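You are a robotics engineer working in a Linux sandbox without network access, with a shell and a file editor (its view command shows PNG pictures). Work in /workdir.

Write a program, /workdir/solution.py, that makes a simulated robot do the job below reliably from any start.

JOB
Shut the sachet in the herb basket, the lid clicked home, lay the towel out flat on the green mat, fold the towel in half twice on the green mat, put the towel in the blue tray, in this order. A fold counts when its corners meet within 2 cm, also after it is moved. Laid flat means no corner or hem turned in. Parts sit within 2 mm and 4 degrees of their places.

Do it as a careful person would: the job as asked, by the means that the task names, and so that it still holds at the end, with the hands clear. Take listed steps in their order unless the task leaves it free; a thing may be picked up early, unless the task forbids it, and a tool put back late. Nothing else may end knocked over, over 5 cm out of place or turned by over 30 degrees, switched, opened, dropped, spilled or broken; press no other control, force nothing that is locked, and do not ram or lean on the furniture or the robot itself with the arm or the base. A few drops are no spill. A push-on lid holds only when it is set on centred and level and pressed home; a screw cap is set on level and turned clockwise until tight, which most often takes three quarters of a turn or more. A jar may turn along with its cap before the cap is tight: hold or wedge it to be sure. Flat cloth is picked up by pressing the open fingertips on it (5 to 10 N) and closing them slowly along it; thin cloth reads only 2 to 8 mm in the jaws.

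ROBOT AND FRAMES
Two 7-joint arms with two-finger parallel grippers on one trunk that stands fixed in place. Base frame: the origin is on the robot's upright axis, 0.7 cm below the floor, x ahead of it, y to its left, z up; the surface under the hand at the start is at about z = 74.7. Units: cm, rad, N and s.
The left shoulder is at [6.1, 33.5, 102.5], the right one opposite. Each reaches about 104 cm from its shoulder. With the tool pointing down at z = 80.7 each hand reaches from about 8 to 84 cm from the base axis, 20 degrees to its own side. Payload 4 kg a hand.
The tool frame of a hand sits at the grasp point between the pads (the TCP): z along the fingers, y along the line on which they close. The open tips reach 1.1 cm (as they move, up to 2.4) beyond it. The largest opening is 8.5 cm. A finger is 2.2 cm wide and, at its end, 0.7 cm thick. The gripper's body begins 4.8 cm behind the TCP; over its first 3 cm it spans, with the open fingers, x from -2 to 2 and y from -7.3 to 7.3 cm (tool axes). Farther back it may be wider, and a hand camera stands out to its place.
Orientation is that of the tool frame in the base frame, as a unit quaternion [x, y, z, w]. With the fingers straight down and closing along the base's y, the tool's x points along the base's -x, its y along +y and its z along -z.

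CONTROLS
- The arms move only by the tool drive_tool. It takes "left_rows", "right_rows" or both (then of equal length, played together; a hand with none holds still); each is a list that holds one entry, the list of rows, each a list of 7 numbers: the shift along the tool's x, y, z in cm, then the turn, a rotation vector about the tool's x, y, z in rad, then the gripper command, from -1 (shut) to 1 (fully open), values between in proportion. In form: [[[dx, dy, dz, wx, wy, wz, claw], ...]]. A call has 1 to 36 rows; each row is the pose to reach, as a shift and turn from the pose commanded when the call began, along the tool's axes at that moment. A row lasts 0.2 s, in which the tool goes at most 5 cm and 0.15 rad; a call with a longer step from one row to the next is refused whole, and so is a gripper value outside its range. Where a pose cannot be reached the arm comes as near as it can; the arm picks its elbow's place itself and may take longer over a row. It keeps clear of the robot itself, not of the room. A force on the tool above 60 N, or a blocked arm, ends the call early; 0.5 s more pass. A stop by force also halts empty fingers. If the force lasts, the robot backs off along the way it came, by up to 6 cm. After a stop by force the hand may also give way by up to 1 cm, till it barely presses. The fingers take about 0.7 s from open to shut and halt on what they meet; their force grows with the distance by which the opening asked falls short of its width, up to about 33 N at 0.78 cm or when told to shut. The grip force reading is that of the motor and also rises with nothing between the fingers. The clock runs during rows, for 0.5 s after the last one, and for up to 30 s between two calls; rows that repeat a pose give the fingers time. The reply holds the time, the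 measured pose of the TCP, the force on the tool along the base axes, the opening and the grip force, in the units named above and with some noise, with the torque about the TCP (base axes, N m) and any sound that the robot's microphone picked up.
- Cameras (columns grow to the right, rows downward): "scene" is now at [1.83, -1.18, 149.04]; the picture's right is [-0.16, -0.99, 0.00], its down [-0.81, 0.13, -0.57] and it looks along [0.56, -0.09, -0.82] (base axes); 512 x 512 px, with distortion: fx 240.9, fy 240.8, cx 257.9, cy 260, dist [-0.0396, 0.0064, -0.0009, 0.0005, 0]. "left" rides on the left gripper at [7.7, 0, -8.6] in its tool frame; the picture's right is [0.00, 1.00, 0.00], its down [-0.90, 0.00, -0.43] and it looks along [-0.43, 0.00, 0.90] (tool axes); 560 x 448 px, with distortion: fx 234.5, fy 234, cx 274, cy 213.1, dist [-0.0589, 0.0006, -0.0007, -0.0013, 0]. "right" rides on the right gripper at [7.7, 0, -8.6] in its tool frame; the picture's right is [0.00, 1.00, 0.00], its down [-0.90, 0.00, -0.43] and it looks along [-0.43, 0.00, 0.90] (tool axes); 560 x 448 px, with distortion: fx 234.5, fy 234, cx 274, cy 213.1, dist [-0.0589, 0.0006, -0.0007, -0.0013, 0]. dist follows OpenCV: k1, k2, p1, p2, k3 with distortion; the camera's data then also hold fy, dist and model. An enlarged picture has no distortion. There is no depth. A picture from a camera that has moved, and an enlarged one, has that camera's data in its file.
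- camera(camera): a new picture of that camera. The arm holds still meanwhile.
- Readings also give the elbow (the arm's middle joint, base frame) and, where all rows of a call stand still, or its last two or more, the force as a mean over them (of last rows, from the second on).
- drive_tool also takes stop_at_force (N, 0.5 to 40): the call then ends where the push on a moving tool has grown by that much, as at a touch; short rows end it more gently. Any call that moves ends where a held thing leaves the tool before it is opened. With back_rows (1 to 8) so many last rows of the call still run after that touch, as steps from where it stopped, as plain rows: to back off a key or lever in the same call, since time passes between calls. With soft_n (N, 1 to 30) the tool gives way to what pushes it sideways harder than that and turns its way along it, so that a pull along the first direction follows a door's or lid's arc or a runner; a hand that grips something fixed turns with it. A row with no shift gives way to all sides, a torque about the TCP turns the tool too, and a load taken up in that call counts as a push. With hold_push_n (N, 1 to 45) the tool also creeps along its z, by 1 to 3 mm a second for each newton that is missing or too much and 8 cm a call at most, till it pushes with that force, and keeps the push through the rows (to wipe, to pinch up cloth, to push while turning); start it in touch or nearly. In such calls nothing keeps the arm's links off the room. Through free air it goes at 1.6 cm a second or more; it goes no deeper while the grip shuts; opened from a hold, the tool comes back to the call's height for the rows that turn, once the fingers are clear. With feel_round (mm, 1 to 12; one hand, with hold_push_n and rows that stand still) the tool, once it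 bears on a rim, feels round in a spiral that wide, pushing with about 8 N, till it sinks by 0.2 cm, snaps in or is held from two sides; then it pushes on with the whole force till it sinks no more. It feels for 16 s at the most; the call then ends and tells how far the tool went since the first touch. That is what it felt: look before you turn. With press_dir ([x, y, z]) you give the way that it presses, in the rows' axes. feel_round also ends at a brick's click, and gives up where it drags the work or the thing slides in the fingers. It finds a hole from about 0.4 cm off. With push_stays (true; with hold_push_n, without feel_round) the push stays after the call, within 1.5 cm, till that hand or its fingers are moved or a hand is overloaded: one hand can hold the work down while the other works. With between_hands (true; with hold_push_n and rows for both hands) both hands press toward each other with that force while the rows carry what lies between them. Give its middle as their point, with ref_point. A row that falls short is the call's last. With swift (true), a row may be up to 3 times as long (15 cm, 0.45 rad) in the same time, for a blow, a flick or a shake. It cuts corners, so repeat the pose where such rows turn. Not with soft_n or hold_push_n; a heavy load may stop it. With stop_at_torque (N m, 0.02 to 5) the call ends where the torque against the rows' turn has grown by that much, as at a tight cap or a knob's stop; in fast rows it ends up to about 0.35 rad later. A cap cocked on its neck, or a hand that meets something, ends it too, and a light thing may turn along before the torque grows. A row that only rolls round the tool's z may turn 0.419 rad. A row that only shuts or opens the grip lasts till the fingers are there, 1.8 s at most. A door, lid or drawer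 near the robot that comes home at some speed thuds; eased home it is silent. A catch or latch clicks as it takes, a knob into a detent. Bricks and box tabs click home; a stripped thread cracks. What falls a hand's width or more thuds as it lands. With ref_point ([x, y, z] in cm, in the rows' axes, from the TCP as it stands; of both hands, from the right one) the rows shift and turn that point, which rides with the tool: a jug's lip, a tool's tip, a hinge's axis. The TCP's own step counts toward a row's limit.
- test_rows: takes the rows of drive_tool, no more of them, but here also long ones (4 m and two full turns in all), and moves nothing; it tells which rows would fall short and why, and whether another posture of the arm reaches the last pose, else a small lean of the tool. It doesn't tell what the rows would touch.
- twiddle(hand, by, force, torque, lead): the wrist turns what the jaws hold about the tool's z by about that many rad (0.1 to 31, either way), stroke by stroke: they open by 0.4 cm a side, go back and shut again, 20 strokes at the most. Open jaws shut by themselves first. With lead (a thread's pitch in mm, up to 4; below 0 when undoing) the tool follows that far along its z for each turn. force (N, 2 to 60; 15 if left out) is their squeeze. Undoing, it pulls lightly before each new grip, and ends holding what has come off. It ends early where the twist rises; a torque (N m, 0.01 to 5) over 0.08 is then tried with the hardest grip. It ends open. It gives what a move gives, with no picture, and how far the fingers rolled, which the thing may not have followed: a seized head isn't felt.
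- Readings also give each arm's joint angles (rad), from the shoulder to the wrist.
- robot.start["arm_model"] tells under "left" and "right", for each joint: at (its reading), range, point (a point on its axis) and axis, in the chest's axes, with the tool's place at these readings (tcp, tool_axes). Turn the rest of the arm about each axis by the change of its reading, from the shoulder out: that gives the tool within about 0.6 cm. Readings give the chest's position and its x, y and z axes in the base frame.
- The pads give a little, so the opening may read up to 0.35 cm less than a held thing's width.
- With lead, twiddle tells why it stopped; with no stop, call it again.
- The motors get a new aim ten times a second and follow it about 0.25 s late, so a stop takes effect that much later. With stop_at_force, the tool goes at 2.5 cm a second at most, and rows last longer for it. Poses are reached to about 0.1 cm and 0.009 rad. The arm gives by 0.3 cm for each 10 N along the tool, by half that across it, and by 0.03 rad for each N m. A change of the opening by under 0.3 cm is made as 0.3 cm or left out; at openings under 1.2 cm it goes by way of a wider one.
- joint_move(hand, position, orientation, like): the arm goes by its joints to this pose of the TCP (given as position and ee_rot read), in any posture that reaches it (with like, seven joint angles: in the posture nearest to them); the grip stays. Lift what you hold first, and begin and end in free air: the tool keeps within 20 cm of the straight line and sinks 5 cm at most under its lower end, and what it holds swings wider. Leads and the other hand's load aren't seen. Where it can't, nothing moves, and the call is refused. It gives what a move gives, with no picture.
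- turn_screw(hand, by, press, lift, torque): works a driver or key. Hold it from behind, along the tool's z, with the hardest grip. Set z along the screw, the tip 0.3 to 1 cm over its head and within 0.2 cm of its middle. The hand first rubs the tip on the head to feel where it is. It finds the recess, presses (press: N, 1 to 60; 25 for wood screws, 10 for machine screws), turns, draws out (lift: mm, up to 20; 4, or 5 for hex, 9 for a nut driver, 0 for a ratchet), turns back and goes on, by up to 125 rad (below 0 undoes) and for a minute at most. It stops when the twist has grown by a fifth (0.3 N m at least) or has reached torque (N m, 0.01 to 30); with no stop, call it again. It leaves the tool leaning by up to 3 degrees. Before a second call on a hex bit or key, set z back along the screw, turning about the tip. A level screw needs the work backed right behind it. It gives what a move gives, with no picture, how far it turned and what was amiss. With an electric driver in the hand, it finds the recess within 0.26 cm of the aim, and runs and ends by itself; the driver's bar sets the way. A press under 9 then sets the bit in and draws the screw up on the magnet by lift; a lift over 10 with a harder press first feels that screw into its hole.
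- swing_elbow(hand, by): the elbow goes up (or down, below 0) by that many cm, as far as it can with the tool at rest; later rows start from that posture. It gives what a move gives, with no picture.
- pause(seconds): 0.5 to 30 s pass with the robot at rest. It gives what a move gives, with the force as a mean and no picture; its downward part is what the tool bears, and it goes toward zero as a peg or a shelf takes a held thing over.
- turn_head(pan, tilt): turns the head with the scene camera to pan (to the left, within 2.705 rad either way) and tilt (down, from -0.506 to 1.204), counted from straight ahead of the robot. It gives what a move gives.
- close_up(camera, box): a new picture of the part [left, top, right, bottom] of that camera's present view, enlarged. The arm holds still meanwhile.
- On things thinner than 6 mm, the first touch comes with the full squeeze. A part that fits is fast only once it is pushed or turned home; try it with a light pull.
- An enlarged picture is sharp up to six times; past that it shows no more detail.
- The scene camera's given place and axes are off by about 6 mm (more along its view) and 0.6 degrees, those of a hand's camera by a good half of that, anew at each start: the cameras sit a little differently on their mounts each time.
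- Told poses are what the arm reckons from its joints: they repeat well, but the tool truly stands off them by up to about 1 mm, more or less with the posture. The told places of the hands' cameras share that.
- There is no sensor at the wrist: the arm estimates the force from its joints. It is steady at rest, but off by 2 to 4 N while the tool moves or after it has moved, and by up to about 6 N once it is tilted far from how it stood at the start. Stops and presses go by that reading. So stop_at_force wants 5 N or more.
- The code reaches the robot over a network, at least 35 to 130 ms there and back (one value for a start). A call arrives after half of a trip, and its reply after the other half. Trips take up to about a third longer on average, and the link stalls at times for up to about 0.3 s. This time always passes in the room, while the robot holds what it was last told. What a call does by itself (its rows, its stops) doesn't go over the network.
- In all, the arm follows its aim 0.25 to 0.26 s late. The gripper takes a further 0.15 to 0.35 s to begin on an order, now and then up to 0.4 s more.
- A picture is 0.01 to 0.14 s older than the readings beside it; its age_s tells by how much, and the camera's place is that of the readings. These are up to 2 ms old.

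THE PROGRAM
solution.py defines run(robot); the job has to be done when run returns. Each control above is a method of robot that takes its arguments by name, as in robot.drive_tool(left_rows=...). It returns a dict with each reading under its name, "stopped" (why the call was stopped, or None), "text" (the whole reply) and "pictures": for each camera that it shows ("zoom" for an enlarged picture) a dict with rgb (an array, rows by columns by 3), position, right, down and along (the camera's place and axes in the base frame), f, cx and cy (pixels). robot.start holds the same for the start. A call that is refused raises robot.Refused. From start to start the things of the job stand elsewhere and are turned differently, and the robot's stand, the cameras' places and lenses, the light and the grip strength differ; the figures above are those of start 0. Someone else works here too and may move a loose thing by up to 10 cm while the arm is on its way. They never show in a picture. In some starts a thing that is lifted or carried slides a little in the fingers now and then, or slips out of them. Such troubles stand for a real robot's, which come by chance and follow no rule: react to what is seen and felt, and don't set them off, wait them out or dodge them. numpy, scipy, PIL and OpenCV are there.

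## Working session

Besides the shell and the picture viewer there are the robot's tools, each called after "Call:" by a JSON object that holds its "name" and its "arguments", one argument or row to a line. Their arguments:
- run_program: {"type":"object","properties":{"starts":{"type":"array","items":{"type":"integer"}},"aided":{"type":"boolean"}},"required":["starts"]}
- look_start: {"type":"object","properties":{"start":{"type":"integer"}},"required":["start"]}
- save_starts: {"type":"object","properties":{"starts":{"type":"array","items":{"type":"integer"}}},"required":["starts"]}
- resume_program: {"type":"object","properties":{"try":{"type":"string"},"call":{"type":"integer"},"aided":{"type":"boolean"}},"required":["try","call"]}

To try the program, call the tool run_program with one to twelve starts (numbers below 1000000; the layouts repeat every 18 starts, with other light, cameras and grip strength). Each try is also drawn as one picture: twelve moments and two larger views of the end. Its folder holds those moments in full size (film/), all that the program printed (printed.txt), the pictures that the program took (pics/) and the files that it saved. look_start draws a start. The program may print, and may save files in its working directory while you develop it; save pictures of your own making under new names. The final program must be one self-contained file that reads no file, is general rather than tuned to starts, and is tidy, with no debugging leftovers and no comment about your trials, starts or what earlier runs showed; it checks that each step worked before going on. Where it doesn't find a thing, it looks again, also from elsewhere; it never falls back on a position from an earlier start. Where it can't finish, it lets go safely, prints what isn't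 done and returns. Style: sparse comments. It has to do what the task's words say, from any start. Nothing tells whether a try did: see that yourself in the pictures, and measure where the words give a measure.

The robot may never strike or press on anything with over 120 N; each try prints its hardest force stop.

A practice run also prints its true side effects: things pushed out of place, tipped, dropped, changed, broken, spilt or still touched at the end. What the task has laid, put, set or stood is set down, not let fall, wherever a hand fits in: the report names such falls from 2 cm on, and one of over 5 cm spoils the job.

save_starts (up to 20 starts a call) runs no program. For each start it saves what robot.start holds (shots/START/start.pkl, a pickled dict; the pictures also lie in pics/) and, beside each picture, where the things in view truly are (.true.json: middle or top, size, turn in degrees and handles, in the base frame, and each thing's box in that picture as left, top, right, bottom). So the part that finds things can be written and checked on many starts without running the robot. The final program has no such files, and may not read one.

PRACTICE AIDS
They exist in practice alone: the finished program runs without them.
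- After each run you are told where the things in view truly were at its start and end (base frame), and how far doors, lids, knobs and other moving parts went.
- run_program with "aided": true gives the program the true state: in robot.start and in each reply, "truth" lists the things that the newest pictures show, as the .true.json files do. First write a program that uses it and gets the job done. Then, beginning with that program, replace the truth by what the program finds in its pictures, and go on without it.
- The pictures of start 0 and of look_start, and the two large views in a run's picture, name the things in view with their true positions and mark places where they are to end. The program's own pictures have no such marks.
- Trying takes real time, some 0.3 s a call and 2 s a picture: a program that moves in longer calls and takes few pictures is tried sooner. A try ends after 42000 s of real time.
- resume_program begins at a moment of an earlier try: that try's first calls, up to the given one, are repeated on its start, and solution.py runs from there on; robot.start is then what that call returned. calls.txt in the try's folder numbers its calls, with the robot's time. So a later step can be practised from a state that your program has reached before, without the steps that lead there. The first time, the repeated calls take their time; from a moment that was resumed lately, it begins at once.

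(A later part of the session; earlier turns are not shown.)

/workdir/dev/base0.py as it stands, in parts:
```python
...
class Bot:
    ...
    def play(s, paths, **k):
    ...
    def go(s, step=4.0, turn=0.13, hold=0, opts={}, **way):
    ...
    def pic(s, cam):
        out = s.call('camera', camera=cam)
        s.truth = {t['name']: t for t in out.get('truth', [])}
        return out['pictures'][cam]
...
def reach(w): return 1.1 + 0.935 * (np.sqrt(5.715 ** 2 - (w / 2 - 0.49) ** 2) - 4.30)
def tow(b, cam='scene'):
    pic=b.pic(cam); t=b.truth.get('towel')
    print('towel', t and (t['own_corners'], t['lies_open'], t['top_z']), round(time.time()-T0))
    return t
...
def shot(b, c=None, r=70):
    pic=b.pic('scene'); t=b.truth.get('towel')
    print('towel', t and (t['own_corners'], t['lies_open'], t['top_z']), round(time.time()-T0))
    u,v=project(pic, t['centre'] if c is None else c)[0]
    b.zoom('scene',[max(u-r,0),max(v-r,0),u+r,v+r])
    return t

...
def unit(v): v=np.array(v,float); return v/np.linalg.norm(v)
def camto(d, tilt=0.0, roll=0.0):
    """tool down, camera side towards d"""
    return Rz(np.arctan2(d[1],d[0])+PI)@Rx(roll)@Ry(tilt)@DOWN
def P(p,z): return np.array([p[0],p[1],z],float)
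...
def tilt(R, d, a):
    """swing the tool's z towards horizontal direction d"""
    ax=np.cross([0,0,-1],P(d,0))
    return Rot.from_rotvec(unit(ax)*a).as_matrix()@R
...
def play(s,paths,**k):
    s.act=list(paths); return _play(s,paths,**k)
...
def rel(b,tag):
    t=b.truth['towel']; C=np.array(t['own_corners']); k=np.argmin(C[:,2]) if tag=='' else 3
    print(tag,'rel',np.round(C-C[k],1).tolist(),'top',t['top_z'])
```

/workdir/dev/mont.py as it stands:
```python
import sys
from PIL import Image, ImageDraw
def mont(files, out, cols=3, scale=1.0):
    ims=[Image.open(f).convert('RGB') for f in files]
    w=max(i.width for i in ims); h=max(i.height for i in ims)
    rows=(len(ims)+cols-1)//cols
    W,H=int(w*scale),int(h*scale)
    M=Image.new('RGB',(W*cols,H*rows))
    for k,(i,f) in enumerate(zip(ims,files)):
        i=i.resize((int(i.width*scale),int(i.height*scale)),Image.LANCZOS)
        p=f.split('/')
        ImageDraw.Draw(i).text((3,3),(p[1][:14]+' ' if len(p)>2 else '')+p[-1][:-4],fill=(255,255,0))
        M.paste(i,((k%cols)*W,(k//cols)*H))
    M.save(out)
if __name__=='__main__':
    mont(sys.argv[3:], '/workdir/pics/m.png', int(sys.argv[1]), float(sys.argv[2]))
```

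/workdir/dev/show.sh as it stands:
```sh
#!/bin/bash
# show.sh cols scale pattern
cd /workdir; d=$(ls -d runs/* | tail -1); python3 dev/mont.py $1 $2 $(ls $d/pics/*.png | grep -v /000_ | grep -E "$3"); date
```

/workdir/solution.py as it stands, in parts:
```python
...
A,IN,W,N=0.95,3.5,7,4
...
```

Call:
{"name": "resume_program", "arguments": {
  "try": "017_start0",
  "call": 53,
  "aided": true
}}

```text
start 0: the program ran to its end; ended at 110 s after 20 calls; force stops 0; side effects: none; picture: runs/020_start0/film.png
truly, at the start (base frame, cm): herb sachet middle [60.9, -36.9, 76.7], turned -93.0 degrees; basket lid middle [61.1, -29.1, 76.5], turned -93.0 degrees; towel middle [52.4, 12.3, 77.1], its own corners [[62.6, 17.8, 77.7], [58.8, 6.2, 75.0], [58.5, 8.2, 75.6], [40.7, 23.3, 75.0]], 26% lying open; green mat top [67.2, -9.9, 74.7], turned -93.0 degrees; return tray top [48.0, -36.0, 75.1], turned -93.0 degrees; blue tray middle [48.0, -36.0, 76.5], turned -93.0 degrees; herb basket middle [60.8, -44.3, 77.3], turned -93.0 degrees
truly, at the end (base frame, cm): herb sachet middle [60.9, -36.9, 76.7], turned -93.0 degrees; basket lid middle [61.1, -29.1, 76.5], turned -93.0 degrees; towel middle [47.4, 3.8, 76.0], its own corners [[38.7, 11.2, 76.3], [40.7, 14.4, 76.6], [41.2, 14.3, 75.4], [40.8, 11.6, 75.0]], 27% lying open; green mat top [67.2, -9.9, 74.7], turned -93.0 degrees; return tray top [48.0, -36.0, 75.1], turned -93.0 degrees; blue tray middle [48.0, -36.0, 76.5], turned -93.0 degrees; herb basket middle [60.8, -44.3, 77.3], turned -93.0 degrees
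towel ([[38.7, 28.4, 77.0], [38.5, 29.7, 76.5], [39.6, 28.3, 75.5], [39.6, 27.6, 75.0]], 0.27, 78.7) 4
before rel [[-0.9, 0.8, 2.0], [-1.1, 2.1, 1.5], [0.0, 0.7, 0.5], [0.0, 0.0, 0.0]] top 78.7
#2 t=97.4 | R [46.52, 7.78, 80.08] F[-2.1, 0.2, 0.3] o=7.14 g=0.1 
#3 t=98.5 | R [46.53, 7.69, 79.14] F[-0.7, -0.7, 0.8] o=7.14 g=0.2 
#5 t=99.9 | R [46.48, 13.28, 79.1] F[-2.4, -0.3, -0.9] o=7.14 g=0.2 
towel ([[38.9, 29.6, 77.0], [38.6, 30.8, 76.5], [39.7, 29.5, 75.5], [39.7, 28.8, 75.0]], 0.27, 78.6) 10
in rel [[-0.8, 0.8, 2.0], [-1.1, 2.0, 1.5], [0.0, 0.7, 0.5], [0.0, 0.0, 0.0]] top 78.6
#9 t=101.6 | R [46.49, 13.21, 79.15] F[-2.5, 0.1, -0.2] o=0.76 g=32.6 
towel ([[39.0, 30.6, 77.0], [38.8, 31.9, 76.5], [39.8, 30.5, 75.5], [39.8, 29.8, 75.0]], 0.25, 79.3) 18
pinched rel [[-0.8, 0.8, 2.0], [-1.0, 2.1, 1.5], [0.0, 0.7, 0.5], [0.0, 0.0, 0.0]] top 79.3
#13 t=103.9 | R [46.88, 12.08, 96.69] F[-1.6, 1.2, -1.2] o=0.76 g=32.8 
towel ([[39.0, 15.9, 80.8], [40.8, 14.7, 77.1], [41.3, 14.1, 76.6], [41.5, 12.0, 76.4]], 0.09, 96.8) 28
lifted rel [[-2.5, 3.9, 4.4], [-0.7, 2.7, 0.7], [-0.2, 2.1, 0.2], [0.0, 0.0, 0.0]] top 96.8
#16 t=107.0 | R [46.85, -5.84, 78.85] F[-2.1, 0.5, 2.2] o=0.76 g=33.1 
towel ([[38.7, 11.2, 76.3], [40.7, 14.4, 76.6], [41.2, 14.3, 75.4], [40.8, 11.6, 75.0]], 0.26, 79.0) 41
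laid rel [[-2.1, -0.4, 1.3], [-0.1, 2.8, 1.6], [0.4, 2.7, 0.4], [0.0, 0.0, 0.0]] top 79.0
#18 t=109.8 | R [46.74, -20.77, 97.02] F[-4.4, 0.3, -1.0] o=5.02 g=0.1 
towel ([[38.7, 11.2, 76.3], [40.7, 14.4, 76.6], [41.2, 14.3, 75.4], [40.8, 11.6, 75.0]], 0.27, 79.0) 47
after rel [[-2.1, -0.4, 1.3], [-0.1, 2.8, 1.6], [0.4, 2.7, 0.4], [0.0, 0.0, 0.0]] top 79.0
```

```bash
cd /workdir && dev/show.sh 4 0.65 'zoom|right'
```

```text
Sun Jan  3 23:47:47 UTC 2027
```

View /workdir/pics/m.png

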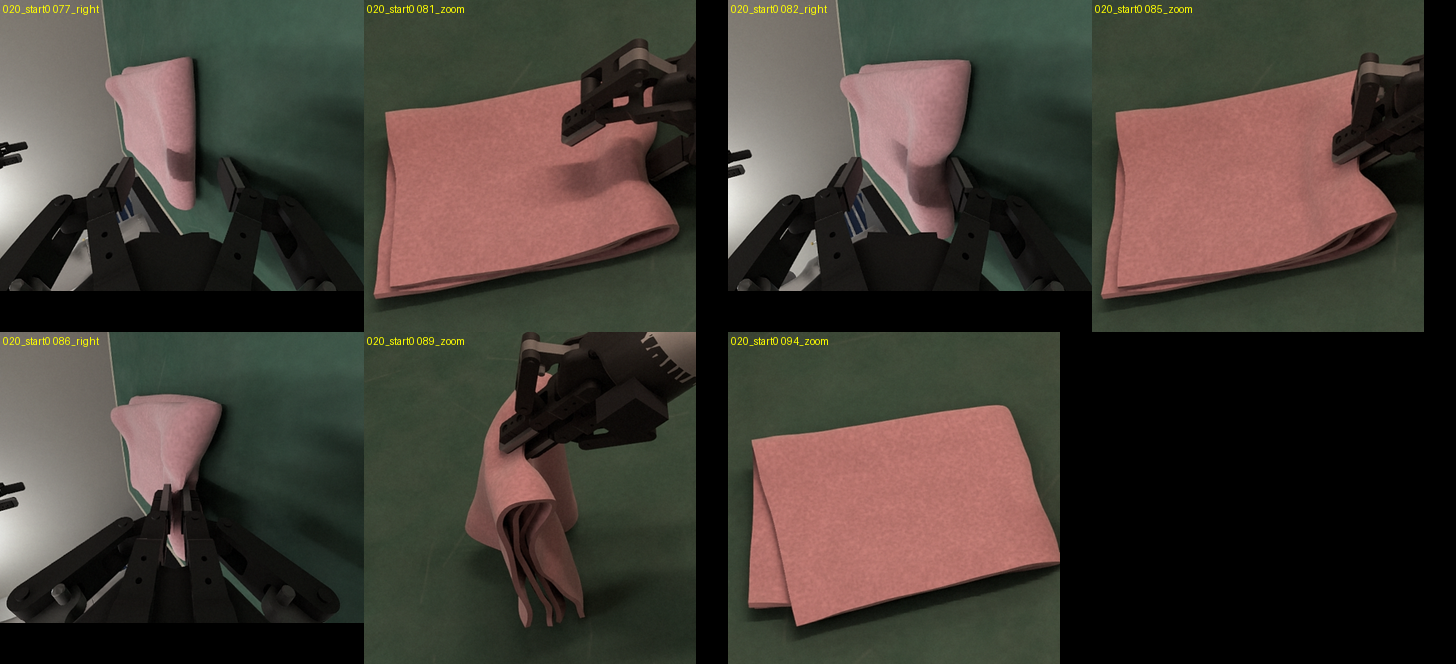

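```bash
cd /workdir && cat > dev/e14.py <<'EOF'
def run(robot):
    b = Bot(robot)
    z=74.7
    t=tow(b); rel(b,'before')
    d=np.array([0,1.,0])
    R0=camto([1,0])
    S=np.array([X,8.6+IN,z])
    def pose(w,h=0,a=None):
        a=np.arcsin(1.2/(w+0.7)) if a is None else a
        R=tilt(R0,[0,1],a); u=np.array([0,np.cos(a),np.sin(a)])
        return (S+[0,0,1.3+h]-R[:,2]*reach(w)-u*w/2,R,w)
    b.go(right=[pose(8.3,8),pose(8.3,2),(*pose(8.3),3)])
    b.play({'right':[pose(w) for w in np.arange(8,4.9,-0.5)]})
    shot(b,r=35); rel(b,'in'); b.pic('right')
    b.play({'right':[pose(w) for w in np.arange(4.5,1.9,-0.5)]+[(*pose(2)[:2],0)]})
    shot(b,r=35); rel(b,'pinched'); b.pic('right')
    b.go(right=[(b.p('right')+[0,4,10],),(P([47,14],z+22),)],step=3)
    t=shot(b,r=45); rel(b,'lifted')
    p=b.p('right'); low=min(c[2] for c in t['own_corners'])-z-0.5
    H=22-low
    b.go(right=[(P(p,z+H+1),),(P(p+[0,-6,0],z+H-3),),(P(p+[0,-6-(H-7.5)*0.9,0],z+4.0),)],step=2.5)
    tow(b); rel(b,'laid')
    p=b.p('right')
    b.go(right=[(p+[0,-2.5,0],None,7,3),(None,),(None,),(p+[0,-5,6],),(p+[0,-15,18],)])
    shot(b,r=35); rel(b,'after')
EOF
(cat dev/base0.py; echo "X,IN=46,6.8"; cat dev/e14.py) > solution.py
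```

```text
(no output)
```

Call:
{"name": "resume_program", "arguments": {
  "try": "017_start0",
  "call": 53,
  "aided": true
}}

```text
start 0: the program ran to its end; ended at 110 s after 18 calls; force stops 0; side effects: none; picture: runs/021_start0/film.png
truly, at the start (base frame, cm): herb sachet middle [60.9, -36.9, 76.7], turned -93.0 degrees; basket lid middle [61.1, -29.1, 76.5], turned -93.0 degrees; towel middle [52.4, 12.3, 77.1], its own corners [[62.6, 17.8, 77.7], [58.8, 6.2, 75.0], [58.5, 8.2, 75.6], [40.7, 23.3, 75.0]], 26% lying open; green mat top [67.2, -9.9, 74.7], turned -93.0 degrees; return tray top [48.0, -36.0, 75.1], turned -93.0 degrees; blue tray middle [48.0, -36.0, 76.5], turned -93.0 degrees; herb basket middle [60.8, -44.3, 77.3], turned -93.0 degrees
truly, at the end (base frame, cm): herb sachet middle [60.9, -36.9, 76.7], turned -93.0 degrees; basket lid middle [61.1, -29.1, 76.5], turned -93.0 degrees; towel middle [47.3, 4.5, 76.0], its own corners [[38.7, 12.4, 76.8], [39.4, 14.4, 76.4], [39.7, 12.7, 75.6], [39.7, 11.6, 75.0]], 27% lying open; green mat top [67.2, -9.9, 74.7], turned -93.0 degrees; return tray top [48.0, -36.0, 75.1], turned -93.0 degrees; blue tray middle [48.0, -36.0, 76.5], turned -93.0 degrees; herb basket middle [60.8, -44.3, 77.3], turned -93.0 degrees
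towel ([[38.7, 28.4, 77.0], [38.5, 29.7, 76.5], [39.6, 28.3, 75.5], [39.6, 27.6, 75.0]], 0.27, 78.7) 4
before rel [[-0.9, 0.8, 2.0], [-1.1, 2.1, 1.5], [0.0, 0.7, 0.5], [0.0, 0.0, 0.0]] top 78.7
#2 t=97.0 | R [46.03, 11.2, 76.67] F[-0.1, -1.7, 2.5] o=8.51 g=0.1 
#3 t=99.0 | R [46.05, 12.47, 77.57] F[-0.9, -1.5, 1.7] o=4.9 g=0.0 
towel ([[38.7, 28.2, 77.0], [38.4, 29.5, 76.5], [39.5, 28.1, 75.5], [39.5, 27.5, 75.0]], 0.27, 78.8) 17
in rel [[-0.8, 0.7, 2.0], [-1.1, 2.0, 1.5], [0.0, 0.6, 0.5], [0.0, 0.0, 0.0]] top 78.8
#7 t=102.2 | R [46.03, 13.52, 77.91] F[0.1, -1.2, 5.2] o=1.37 g=31.2 
towel ([[38.7, 28.3, 77.0], [38.5, 29.6, 76.5], [39.5, 28.2, 75.5], [39.5, 27.6, 75.0]], 0.24, 79.1) 41
pinched rel [[-0.8, 0.7, 2.0], [-1.0, 2.0, 1.5], [0.0, 0.6, 0.5], [0.0, 0.0, 0.0]] top 79.1
#11 t=104.5 | R [46.99, 14.0, 96.42] F[-1.6, -0.1, -0.6] o=1.29 g=27.8 
towel ([[38.7, 16.2, 82.4], [39.6, 14.9, 79.7], [40.5, 14.0, 80.1], [40.8, 12.4, 79.3]], 0.1, 97.6) 56
lifted rel [[-2.1, 3.8, 3.1], [-1.2, 2.5, 0.4], [-0.3, 1.6, 0.8], [0.0, 0.0, 0.0]] top 97.6
#14 t=107.4 | R [46.93, -1.36, 78.77] F[-1.3, 1.8, 0.0] o=1.29 g=28.2 
towel ([[38.7, 12.8, 76.8], [39.4, 14.8, 76.4], [39.7, 13.1, 75.6], [39.7, 12.0, 75.0]], 0.24, 80.0) 74
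laid rel [[-1.0, 0.8, 1.8], [-0.3, 2.8, 1.4], [0.0, 1.1, 0.6], [0.0, 0.0, 0.0]] top 80.0
#16 t=110.4 | R [46.91, -16.28, 96.77] F[-2.6, 0.4, 0.1] o=6.99 g=0.0 
towel ([[38.7, 12.4, 76.8], [39.4, 14.4, 76.4], [39.7, 12.7, 75.6], [39.7, 11.6, 75.0]], 0.27, 78.6) 80
after rel [[-1.0, 0.8, 1.8], [-0.3, 2.8, 1.4], [0.0, 1.1, 0.6], [0.0, 0.0, 0.0]] top 78.6
```

```bash
cd /workdir && dev/show.sh 3 0.7 'zoom|right'
```

```text
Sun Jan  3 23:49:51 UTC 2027
```

View /workdir/pics/m.png

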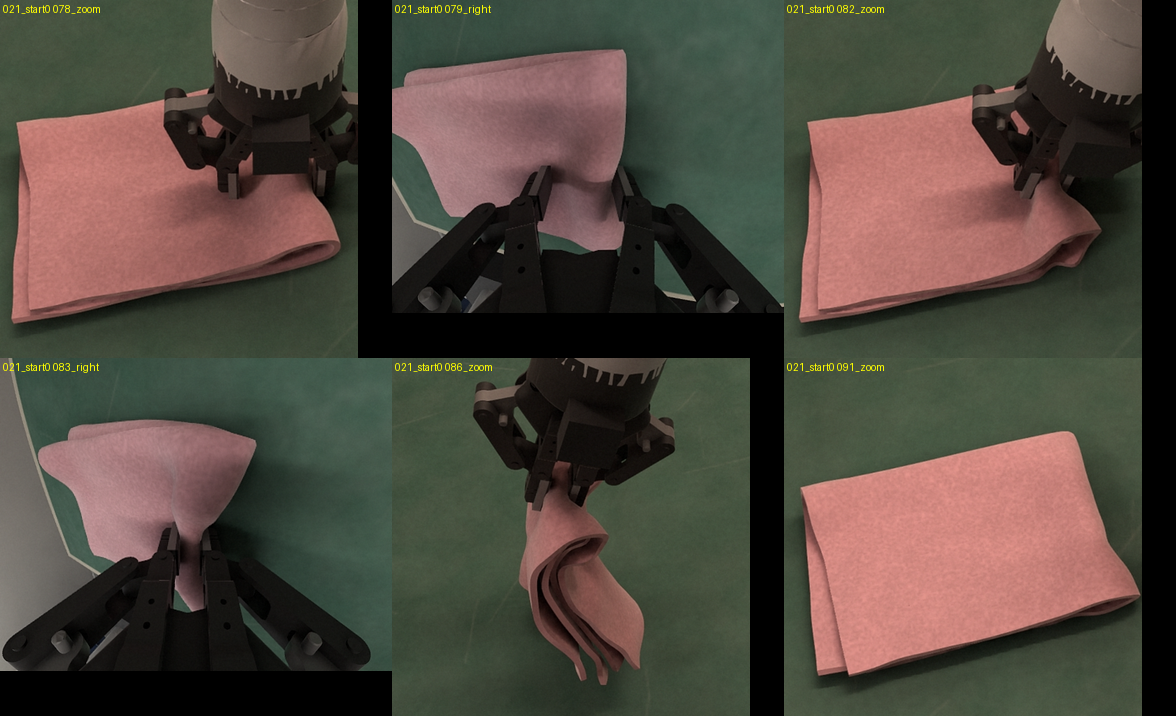

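```bash
cd /workdir && (cat dev/base0.py; echo "X,IN=43.2,7.0"; cat dev/e14.py) > solution.py
```

```text
(no output)
```

Call:
{"name": "resume_program", "arguments": {
  "try": "017_start0",
  "call": 53,
  "aided": true
}}

```text
start 0: the program ran to its end; ended at 110 s after 18 calls; force stops 0; side effects: none; picture: runs/022_start0/film.png
truly, at the start (base frame, cm): herb sachet middle [60.9, -36.9, 76.7], turned -93.0 degrees; basket lid middle [61.1, -29.1, 76.5], turned -93.0 degrees; towel middle [52.4, 12.3, 77.1], its own corners [[62.6, 17.8, 77.7], [58.8, 6.2, 75.0], [58.5, 8.2, 75.6], [40.7, 23.3, 75.0]], 26% lying open; green mat top [67.2, -9.9, 74.7], turned -93.0 degrees; return tray top [48.0, -36.0, 75.1], turned -93.0 degrees; blue tray middle [48.0, -36.0, 76.5], turned -93.0 degrees; herb basket middle [60.8, -44.3, 77.3], turned -93.0 degrees
truly, at the end (base frame, cm): herb sachet middle [60.9, -36.9, 76.7], turned -93.0 degrees; basket lid middle [61.1, -29.1, 76.5], turned -93.0 degrees; towel middle [49.6, 4.6, 76.1], its own corners [[40.4, 11.6, 76.4], [40.5, 13.1, 75.8], [41.1, 12.1, 75.1], [41.2, 8.2, 75.0]], 26% lying open; green mat top [67.2, -9.9, 74.7], turned -93.0 degrees; return tray top [48.0, -36.0, 75.1], turned -93.0 degrees; blue tray middle [48.0, -36.0, 76.5], turned -93.0 degrees; herb basket middle [60.8, -44.3, 77.3], turned -93.0 degrees
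towel ([[38.7, 28.4, 77.0], [38.5, 29.7, 76.5], [39.6, 28.3, 75.5], [39.6, 27.6, 75.0]], 0.27, 78.7) 3
before rel [[-0.9, 0.8, 2.0], [-1.1, 2.1, 1.5], [0.0, 0.7, 0.5], [0.0, 0.0, 0.0]] top 78.7
#2 t=97.0 | R [43.23, 11.41, 76.71] F[-0.4, -1.9, 2.6] o=8.51 g=0.1 
#3 t=99.0 | R [43.19, 12.62, 77.52] F[-0.7, -1.5, 2.6] o=4.98 g=0.2 
towel ([[38.5, 28.0, 77.0], [38.2, 29.2, 76.5], [39.3, 27.9, 75.5], [39.3, 27.3, 75.0]], 0.26, 78.9) 13
in rel [[-0.8, 0.7, 2.0], [-1.1, 1.9, 1.5], [0.0, 0.6, 0.5], [0.0, 0.0, 0.0]] top 78.9
#7 t=101.7 | R [43.26, 13.8, 77.9] F[0.6, -0.5, 5.8] o=1.52 g=32.9 
towel ([[38.5, 28.2, 76.9], [38.3, 29.5, 76.5], [39.4, 28.2, 75.5], [39.4, 27.6, 75.0]], 0.24, 79.6) 24
pinched rel [[-0.9, 0.6, 1.9], [-1.1, 1.9, 1.5], [0.0, 0.6, 0.5], [0.0, 0.0, 0.0]] top 79.6
#11 t=104.0 | R [47.01, 13.96, 96.47] F[-1.5, -0.4, -1.2] o=1.48 g=32.4 
towel ([[40.2, 17.0, 83.3], [40.7, 14.6, 80.9], [41.7, 13.6, 80.9], [42.5, 10.2, 80.3]], 0.11, 98.2) 37
lifted rel [[-2.3, 6.8, 3.0], [-1.8, 4.4, 0.6], [-0.8, 3.4, 0.6], [0.0, 0.0, 0.0]] top 98.2
#14 t=106.8 | R [46.93, -0.48, 78.64] F[-0.5, -0.1, 3.0] o=1.48 g=32.7 
towel ([[40.6, 13.0, 76.4], [40.7, 14.5, 75.8], [41.3, 13.5, 75.1], [41.4, 9.6, 75.0]], 0.24, 80.3) 53
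laid rel [[-0.8, 3.4, 1.4], [-0.7, 4.9, 0.8], [-0.1, 3.9, 0.1], [0.0, 0.0, 0.0]] top 80.3
#16 t=109.7 | R [47.03, -15.54, 96.76] F[-3.2, 0.1, -0.6] o=6.99 g=0.0 
towel ([[40.4, 11.6, 76.4], [40.5, 13.1, 75.8], [41.1, 12.1, 75.1], [41.2, 8.2, 75.0]], 0.26, 78.8) 60
after rel [[-0.8, 3.4, 1.4], [-0.7, 4.9, 0.8], [-0.1, 3.9, 0.1], [0.0, 0.0, 0.0]] top 78.8
```

```bash
cd /workdir && dev/show.sh 4 0.6 'zoom'
```

```text
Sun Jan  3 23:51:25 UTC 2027
```

View /workdir/pics/m.png

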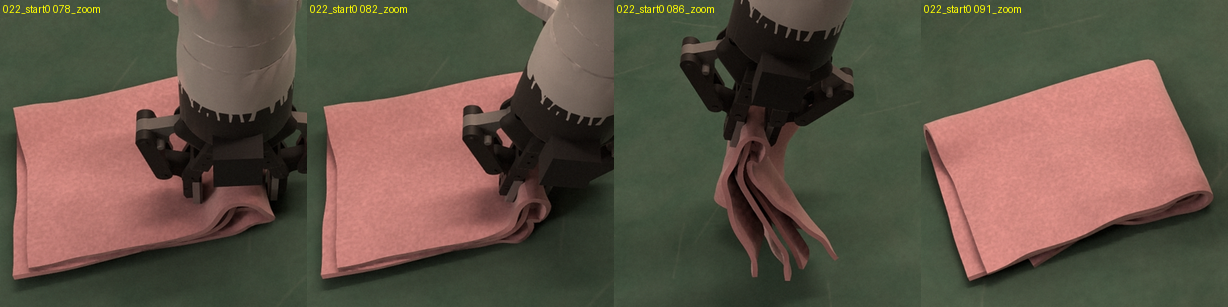

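```bash
cd /workdir && cat > dev/e15.py <<'EOF'
def run(robot):
    b = Bot(robot)
    z=74.7; h=HAND
    t=tow(b); rel(b,'before')
    d=P(unit(D),0)
    R0=camto(CAM)
    S=P(E,z)+d*IN
    def go(*w,**k): b.go(**{h:list(w)},**k)
    def pose(w,hh=0,a=None):
        a=np.arcsin(HU/(w+0.7)) if a is None else a
        R=tilt(R0,d,a); u=d*np.cos(a)+[0,0,np.sin(a)]
        return (S+[0,0,HU+hh]-R[:,2]*reach(w)-u*w/2,R,w)
    if h=='left': b.go(right=([35,-50,100],))
    W=min(8.3,IN+1.5)
    go(pose(W,8),pose(W,2),(*pose(W),3))
    b.play({h:[pose(w) for w in np.arange(W-0.3,1.9,-0.5)]+[(*pose(2)[:2],0)]})
    shot(b,r=35); rel(b,'pinched')
    p=b.p(h)
    go((p+d*4+[0,0,10],),(P(p+d*4,z+20),))
    t=shot(b,r=45); rel(b,'lifted'); print(t['corners'])
    p=b.p(h)
    go((P(p,z+H+1),),(P(p-d*7,z+H-2.5),),(P(p-d*(7+(H-6.5)*1.1),z+4.0),),step=2.5)
    shot(b,r=35); rel(b,'laid')
    p=b.p(h)
    go((p-d*2.5,None,7,3),(None,),(None,),(p-d*4+[0,0,6],),(p-d*8+[0,0,18],),([35,50 if h=='left' else -30,100],))
    t=shot(b,r=35); rel(b,'after'); print(t['corners'])
EOF
(cat dev/base0.py; echo "HAND,E,D,CAM,IN,H,HU='right',(39.3,22.5),(1,0.05),(0.05,-1),6,15,1.2"; cat dev/e15.py) > solution.py
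```

```text
(no output)
```

Call:
{"name": "resume_program", "arguments": {
  "try": "017_start0",
  "call": 53,
  "aided": true
}}

```text
start 0: the program ran to its end; ended at 108 s after 14 calls; force stops 0; side effects: face towel is still touched; picture: runs/023_start0/film.png
truly, at the start (base frame, cm): herb sachet middle [60.9, -36.9, 76.7], turned -93.0 degrees; basket lid middle [61.1, -29.1, 76.5], turned -93.0 degrees; towel middle [52.4, 12.3, 77.1], its own corners [[62.6, 17.8, 77.7], [58.8, 6.2, 75.0], [58.5, 8.2, 75.6], [40.7, 23.3, 75.0]], 26% lying open; green mat top [67.2, -9.9, 74.7], turned -93.0 degrees; return tray top [48.0, -36.0, 75.1], turned -93.0 degrees; blue tray middle [48.0, -36.0, 76.5], turned -93.0 degrees; herb basket middle [60.8, -44.3, 77.3], turned -93.0 degrees
truly, at the end (base frame, cm): herb sachet middle [60.9, -36.9, 76.7], turned -93.0 degrees; basket lid middle [61.1, -29.1, 76.5], turned -93.0 degrees; towel middle [34.7, 20.0, 76.5], its own corners [[25.6, 27.1, 76.1], [25.6, 28.2, 75.0], [26.6, 26.8, 74.6], [26.7, 25.4, 73.8]], 25% lying open; green mat top [67.2, -9.9, 74.7], turned -93.0 degrees; return tray top [48.0, -36.0, 75.1], turned -93.0 degrees
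towel ([[38.7, 28.4, 77.0], [38.5, 29.7, 76.5], [39.6, 28.3, 75.5], [39.6, 27.6, 75.0]], 0.27, 78.7) 4
before rel [[-0.9, 0.8, 2.0], [-1.1, 2.1, 1.5], [0.0, 0.7, 0.5], [0.0, 0.0, 0.0]] top 78.7
#2 t=96.8 | R [41.44, 22.69, 76.97] F[0.3, 0.1, 4.2] o=7.56 g=1.0 
#3 t=100.0 | R [43.27, 22.7, 77.74] F[-2.2, 1.1, 3.8] o=1.52 g=32.2 
towel ([[40.4, 27.6, 77.9], [39.5, 27.9, 77.3], [40.9, 27.4, 76.8], [41.3, 26.6, 75.8]], 0.24, 79.2) 24
pinched rel [[-0.9, 1.0, 2.1], [-1.8, 1.3, 1.5], [-0.4, 0.8, 1.0], [0.0, 0.0, 0.0]] top 79.2
#6 t=102.4 | R [47.39, 22.87, 94.51] F[1.5, 0.1, 1.2] o=1.48 g=32.7 
towel ([[45.0, 28.0, 94.6], [44.1, 28.5, 94.0], [45.4, 27.8, 93.5], [45.7, 27.0, 92.5]], 0.13, 95.8) 38
lifted rel [[-0.7, 1.0, 2.1], [-1.6, 1.5, 1.5], [-0.3, 0.8, 1.0], [0.0, 0.0, 0.0]] top 95.8
[[41.1, 18.0, 88.6], [53.3, 12.6, 82.8], [52.3, 29.8, 86.9], [45.3, 29.2, 94.2]]
#9 t=106.2 | R [31.12, 21.96, 78.68] F[1.0, 0.0, 1.6] o=1.48 g=32.5 
towel ([[28.6, 27.1, 78.9], [27.6, 27.5, 78.3], [29.0, 26.9, 77.8], [29.4, 26.1, 76.7]], 0.22, 80.2) 60
laid rel [[-0.8, 1.0, 2.2], [-1.8, 1.4, 1.6], [-0.4, 0.8, 1.1], [0.0, 0.0, 0.0]] top 80.2
#12 t=107.5 | R [29.41, 21.91, 78.61] F[-0.5, 0.8, -0.8] o=6.99 g=0.0  right hand out of reach, approached as far as the arm can: row 3 (row 3: the arm would meet the robot's body; short by 0.8 cm and 0.0 rad)
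towel ([[25.6, 27.1, 76.1], [25.6, 28.2, 75.0], [26.6, 26.8, 74.6], [26.7, 25.4, 73.8]], 0.24, 79.1) 67
after rel [[-1.1, 1.7, 2.3], [-1.1, 2.8, 1.2], [-0.1, 1.4, 0.8], [0.0, 0.0, 0.0]] top 79.1
[[25.6, 28.2, 75.0], [28.4, 12.7, 75.9], [43.8, 12.3, 75.9], [39.8, 29.5, 75.0]]
```

```bash
cd /workdir && dev/show.sh 4 0.65 'zoom'
```

```text
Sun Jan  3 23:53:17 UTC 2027
```

View /workdir/pics/m.png

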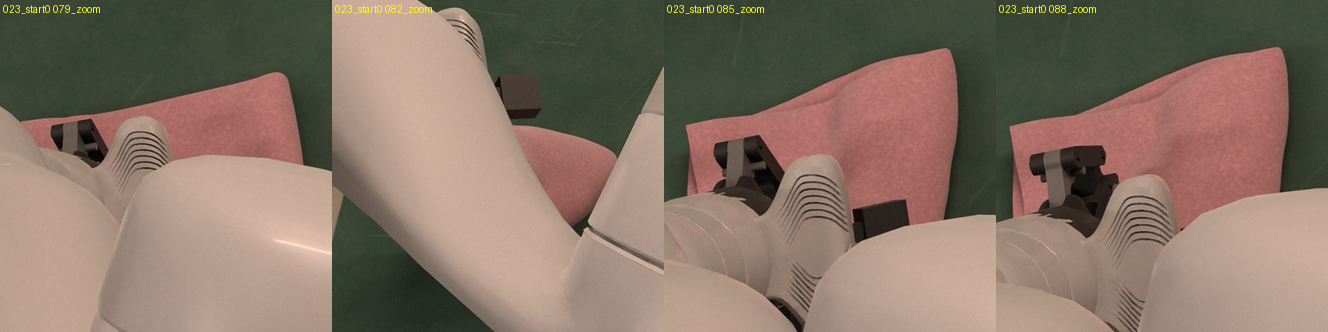

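```bash
cd /workdir && python3 - <<'EOF'
s=open('dev/e15.py').read()
s=s.replace("go((p+d*4+[0,0,10],),(P(p+d*4,z+20),))","go((p+d*3+[0,0,10],),(P(p+d*3,z+20),),(P(TO,z+20),))")
s=s.replace("    shot(b,r=35); rel(b,'pinched')\n","    tow(b); rel(b,'pinched')\n")
s=s.replace("t=shot(b,r=45); rel(b,'lifted')","t=tow(b,h); rel(b,'lifted')")
s=s.replace("shot(b,r=35); rel(b,'laid')","tow(b,h); rel(b,'laid')")
open('dev/e15.py','w').write(s)
EOF
(cat dev/base0.py; echo "HAND,E,D,CAM,IN,H,HU,TO='right',(39.3,22.5),(1,0.05),(0.05,-1),6,14,1.2,(60,5)"; cat dev/e15.py) > solution.py
```

```text
(no output)
```

Call:
{"name": "resume_program", "arguments": {
  "try": "017_start0",
  "call": 53,
  "aided": true
}}

```text
start 0: the program ran to its end; ended at 110 s after 11 calls; force stops 0; side effects: none; picture: runs/024_start0/film.png
truly, at the start (base frame, cm): herb sachet middle [60.9, -36.9, 76.7], turned -93.0 degrees; basket lid middle [61.1, -29.1, 76.5], turned -93.0 degrees; towel middle [52.4, 12.3, 77.1], its own corners [[62.6, 17.8, 77.7], [58.8, 6.2, 75.0], [58.5, 8.2, 75.6], [40.7, 23.3, 75.0]], 26% lying open; green mat top [67.2, -9.9, 74.7], turned -93.0 degrees; return tray top [48.0, -36.0, 75.1], turned -93.0 degrees; blue tray middle [48.0, -36.0, 76.5], turned -93.0 degrees; herb basket middle [60.8, -44.3, 77.3], turned -93.0 degrees
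truly, at the end (base frame, cm): herb sachet middle [60.9, -36.9, 76.7], turned -93.0 degrees; basket lid middle [61.1, -29.1, 76.5], turned -93.0 degrees; towel middle [48.2, 2.2, 76.4], its own corners [[38.9, 9.3, 76.2], [38.9, 10.4, 75.3], [40.1, 9.0, 75.0], [40.0, 7.7, 75.0]], 25% lying open; green mat top [67.2, -9.9, 74.7], turned -93.0 degrees; return tray top [48.0, -36.0, 75.1], turned -93.0 degrees; blue tray middle [48.0, -36.0, 76.5], turned -93.0 degrees; herb basket middle [60.8, -44.3, 77.3], turned -93.0 degrees
towel ([[38.7, 28.4, 77.0], [38.5, 29.7, 76.5], [39.6, 28.3, 75.5], [39.6, 27.6, 75.0]], 0.27, 78.7) 3
before rel [[-0.9, 0.8, 2.0], [-1.1, 2.1, 1.5], [0.0, 0.7, 0.5], [0.0, 0.0, 0.0]] top 78.7
#2 t=96.8 | R [41.41, 22.7, 76.93] F[0.1, 0.2, 4.3] o=7.49 g=1.1 
#3 t=100.0 | R [43.32, 22.7, 77.74] F[-2.0, 0.7, 4.1] o=1.52 g=32.2 
towel ([[40.6, 27.7, 78.0], [39.7, 28.1, 77.4], [40.9, 27.6, 76.9], [41.4, 26.8, 75.7]], 0.24, 79.3) 21
pinched rel [[-0.8, 0.9, 2.3], [-1.7, 1.3, 1.7], [-0.5, 0.8, 1.2], [0.0, 0.0, 0.0]] top 79.3
#5 t=102.8 | R [59.87, 4.97, 94.6] F[-1.1, -0.6, 0.3] o=1.48 g=32.9 
towel ([[57.5, 10.2, 94.8], [56.7, 10.8, 94.2], [57.9, 10.2, 93.6], [58.2, 9.2, 92.5]], 0.13, 95.9) 38
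lifted rel [[-0.7, 1.0, 2.3], [-1.5, 1.6, 1.7], [-0.3, 1.0, 1.1], [0.0, 0.0, 0.0]] top 95.9
[[53.7, -1.0, 88.4], [66.4, -4.9, 82.8], [64.5, 11.9, 86.8], [56.7, 10.8, 94.2]]
#7 t=105.6 | R [44.75, 4.18, 78.69] F[0.3, -0.1, 2.2] o=1.48 g=33.1 
towel ([[42.3, 9.3, 78.9], [41.4, 9.9, 78.4], [42.7, 9.3, 77.8], [43.0, 8.5, 76.6]], 0.22, 80.1) 54
laid rel [[-0.7, 0.8, 2.3], [-1.6, 1.4, 1.8], [-0.3, 0.8, 1.2], [0.0, 0.0, 0.0]] top 80.1
#9 t=110.3 | R [35.12, -30.17, 99.8] F[-1.4, 0.9, 0.2] o=7.03 g=0.0 
towel ([[38.9, 9.3, 76.2], [38.9, 10.4, 75.3], [40.1, 9.0, 75.0], [40.0, 7.7, 75.0]], 0.25, 79.0) 64
after rel [[-1.1, 1.6, 1.2], [-1.1, 2.7, 0.3], [0.1, 1.3, 0.0], [0.0, 0.0, 0.0]] top 79.0
[[38.9, 10.4, 75.3], [41.4, -4.7, 77.2], [57.2, -5.7, 75.8], [53.6, 11.6, 75.0]]
```

```bash
cd /workdir && dev/show.sh 4 0.75 'zoom|right'
```

```text
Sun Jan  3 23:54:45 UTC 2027
```

View /workdir/pics/m.png

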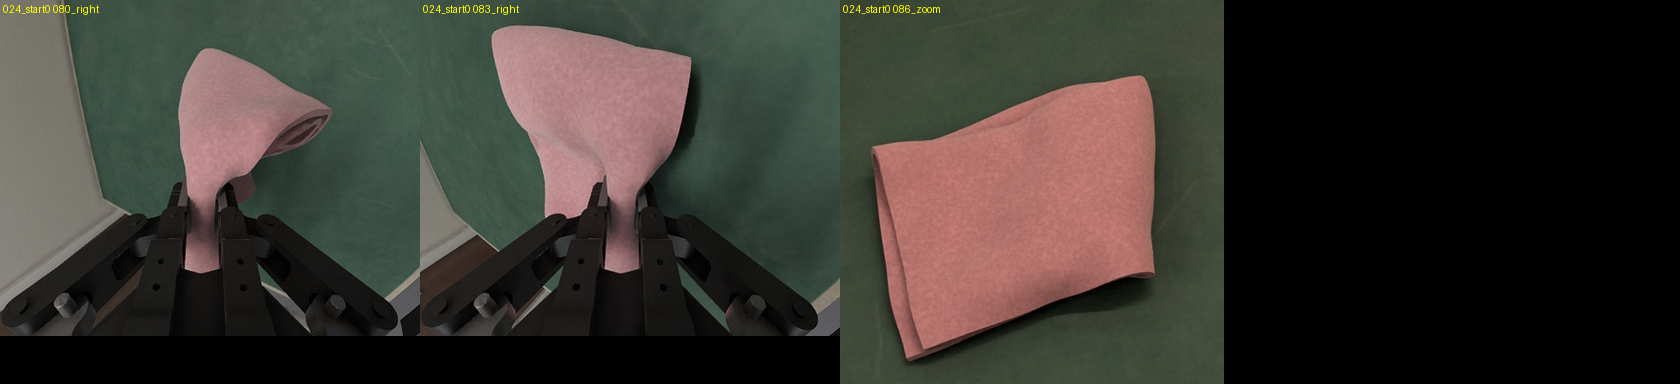

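```bash
cd /workdir && (cat dev/base0.py; echo "HAND,E,D,CAM,IN,H,HU,TO='left',(54.3,21),(-1,-0.1),(-0.1,1),6,14,1.2,(40,25)"; cat dev/e15.py) > solution.py
```

```text
(no output)
```

Call:
{"name": "resume_program", "arguments": {
  "try": "017_start0",
  "call": 53,
  "aided": true
}}

```text
start 0: the program ran to its end; ended at 115 s after 12 calls; force stops 0; side effects: none; picture: runs/025_start0/film.png
truly, at the start (base frame, cm): herb sachet middle [60.9, -36.9, 76.7], turned -93.0 degrees; basket lid middle [61.1, -29.1, 76.5], turned -93.0 degrees; towel middle [52.4, 12.3, 77.1], its own corners [[62.6, 17.8, 77.7], [58.8, 6.2, 75.0], [58.5, 8.2, 75.6], [40.7, 23.3, 75.0]], 26% lying open; green mat top [67.2, -9.9, 74.7], turned -93.0 degrees; return tray top [48.0, -36.0, 75.1], turned -93.0 degrees; blue tray middle [48.0, -36.0, 76.5], turned -93.0 degrees; herb basket middle [60.8, -44.3, 77.3], turned -93.0 degrees
truly, at the end (base frame, cm): herb sachet middle [60.9, -36.9, 76.7], turned -93.0 degrees; basket lid middle [61.1, -29.1, 76.5], turned -93.0 degrees; towel middle [51.0, 25.7, 76.4], its own corners [[44.7, 35.3, 76.3], [43.5, 35.6, 76.0], [45.3, 33.9, 75.4], [45.4, 33.5, 75.0]], 25% lying open; green mat top [67.2, -9.9, 74.7], turned -93.0 degrees; return tray top [48.0, -36.0, 75.1], turned -93.0 degrees; blue tray middle [48.0, -36.0, 76.5], turned -93.0 degrees; herb basket middle [60.8, -44.3, 77.3], turned -93.0 degrees
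towel ([[38.7, 28.4, 77.0], [38.5, 29.7, 76.5], [39.6, 28.3, 75.5], [39.6, 27.6, 75.0]], 0.27, 78.7) 5
before rel [[-0.9, 0.8, 2.0], [-1.1, 2.1, 1.5], [0.0, 0.7, 0.5], [0.0, 0.0, 0.0]] top 78.7
#2 t=98.2 | R [34.92, -49.97, 99.95] F[-0.9, -1.4, -0.9] o=8.51 g=0.1 
#3 t=102.3 | L [52.41, 20.89, 76.86] F[-0.6, 0.6, 4.5] o=7.52 g=1.1 
#4 t=105.5 | L [50.36, 20.61, 77.82] F[1.4, 1.3, 6.6] o=1.03 g=32.7 
towel ([[38.7, 28.4, 76.8], [38.5, 29.7, 76.3], [39.5, 28.3, 75.5], [39.5, 27.6, 75.0]], 0.23, 79.2) 41
pinched rel [[-0.8, 0.8, 1.8], [-1.0, 2.1, 1.3], [0.0, 0.7, 0.5], [0.0, 0.0, 0.0]] top 79.2
#6 t=107.7 | L [39.8, 25.07, 94.41] F[2.3, -1.0, 3.0] o=0.99 g=31.5 
towel ([[38.1, 32.3, 82.5], [39.4, 32.2, 80.6], [40.1, 30.7, 81.0], [41.3, 28.8, 76.7]], 0.12, 95.9) 61
lifted rel [[-3.2, 3.5, 5.8], [-1.9, 3.4, 3.9], [-1.2, 1.9, 4.3], [0.0, 0.0, 0.0]] top 95.9
[[33.7, 26.5, 84.4], [37.8, 17.3, 80.8], [46.2, 22.2, 91.8], [42.5, 33.3, 92.9]]
#8 t=110.5 | L [54.97, 26.56, 78.71] F[-1.2, -0.1, 3.3] o=0.99 g=31.1 
towel ([[44.1, 35.1, 76.2], [42.8, 35.5, 76.0], [44.6, 33.8, 75.4], [44.7, 33.4, 75.0]], 0.24, 80.2) 85
laid rel [[-0.6, 1.7, 1.2], [-1.9, 2.1, 1.0], [-0.1, 0.4, 0.4], [0.0, 0.0, 0.0]] top 80.2
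#10 t=114.4 | L [61.88, 27.25, 93.85] F[-0.4, -2.1, 1.4] o=7.03 g=0.1  left hand out of reach, approached as far as the arm can: row 11 (row 11: joint 6 at its end (1 is at the shoulder); short by 3.1 cm and 0.0 rad)
towel ([[44.7, 35.3, 76.3], [43.5, 35.6, 76.0], [45.3, 33.9, 75.4], [45.4, 33.5, 75.0]], 0.25, 79.2) 94
after rel [[-0.7, 1.8, 1.3], [-1.9, 2.1, 1.0], [-0.1, 0.4, 0.4], [0.0, 0.0, 0.0]] top 79.2
[[43.5, 35.6, 76.0], [44.6, 15.9, 77.1], [59.1, 18.2, 75.7], [57.7, 35.4, 76.6]]
```

```bash
cd /workdir && dev/show.sh 3 0.75 'zoom|left'
```

```text
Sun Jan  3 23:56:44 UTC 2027
```

View /workdir/pics/m.png

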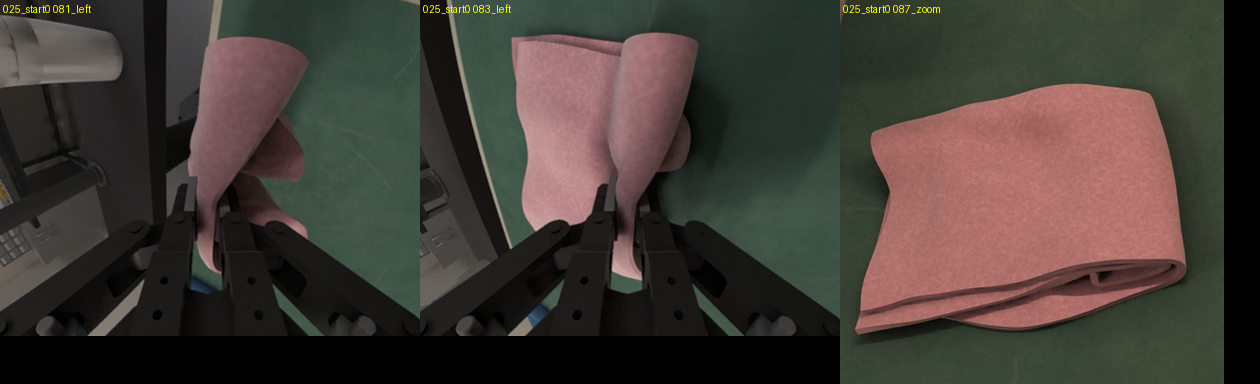

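```bash
cd /workdir && python3 - <<'EOF'
import json,pickle,glob,numpy as np
print(glob.glob('shots/0/*')+glob.glob('shots/0/pics/*'))
for t in json.load(open(glob.glob('shots/0/pics/*scene.true.json')[0])): print(t)
s=pickle.load(open('shots/0/start.pkl','rb'))
print(s['arm_model']['right'])
for k in range(18):
    T={}
    for f in glob.glob(f'shots/{k}/pics/*.true.json'):
        for t in json.load(open(f)): T[t['name']]=t
    g=lambda n: (T[n].get('centre') or T[n].get('top')) if n in T else None
    print(k,'bask',g('herb basket'),'lid',g('basket lid'),'tray',g('blue tray'),'mat',g('green mat'),T['green mat'].get('turn'),'tow',g('towel'))
EOF
python3 dev/mont.py 3 0.8 shots/{0,3,7}/pics/000_right.png
```

```text
['shots/0/start.pkl', 'shots/0/pics', 'shots/0/pics/000_scene.png', 'shots/0/pics/000_left.json', 'shots/0/pics/000_left.png', 'shots/0/pics/000_scene.json', 'shots/0/pics/000_scene.true.json', 'shots/0/pics/000_right.true.json', 'shots/0/pics/000_right.png', 'shots/0/pics/000_left.true.json', 'shots/0/pics/000_right.json']
time_s
things
{'at': [0.59882, 0.44576, 1.16885, 1.48702, -0.4098, 1.47672, -2.57], 'range': [[-3.05433, 3.05433], [-2.19911, 2.19911], [-3.05433, 3.05433], [0.03491, 2.53073], [-3.05433, 3.05433], [-2.04204, 2.04204], [-3.05433, 3.05433]], 'point': [[6.0, -33.0, -12.84], [6.3, -33.44, 0.0], [14.16, -28.86, 18.98], [21.94, -23.24, 37.71], [39.69, -33.97, 35.53], [48.57, -39.66, 34.55], [48.6, -39.66, 17.8]], 'axis': [[0.0, 0.0, 1.0], [-0.5637, 0.826, 0.0], [-0.3562, -0.2431, -0.9023], [0.4653, 0.7912, -0.3968], [-0.8373, 0.5389, 0.0926], [0.5412, 0.8409, -0.0001], [-0.0011, 0.0008, 1.0]], 'slides': [False, False, False, False, False, False, False], 'tcp': [48.62, -39.67, 3.6], 'tool_axes': [[-1.0, 0.0003, -0.0011], [0.0003, 1.0, -0.0008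], [0.0011, -0.0008, -1.0]]}Traceback (most recent call last):
  File "<stdin>", line 9, in <module>
TypeError: string indices must be integers, not 'str'
```

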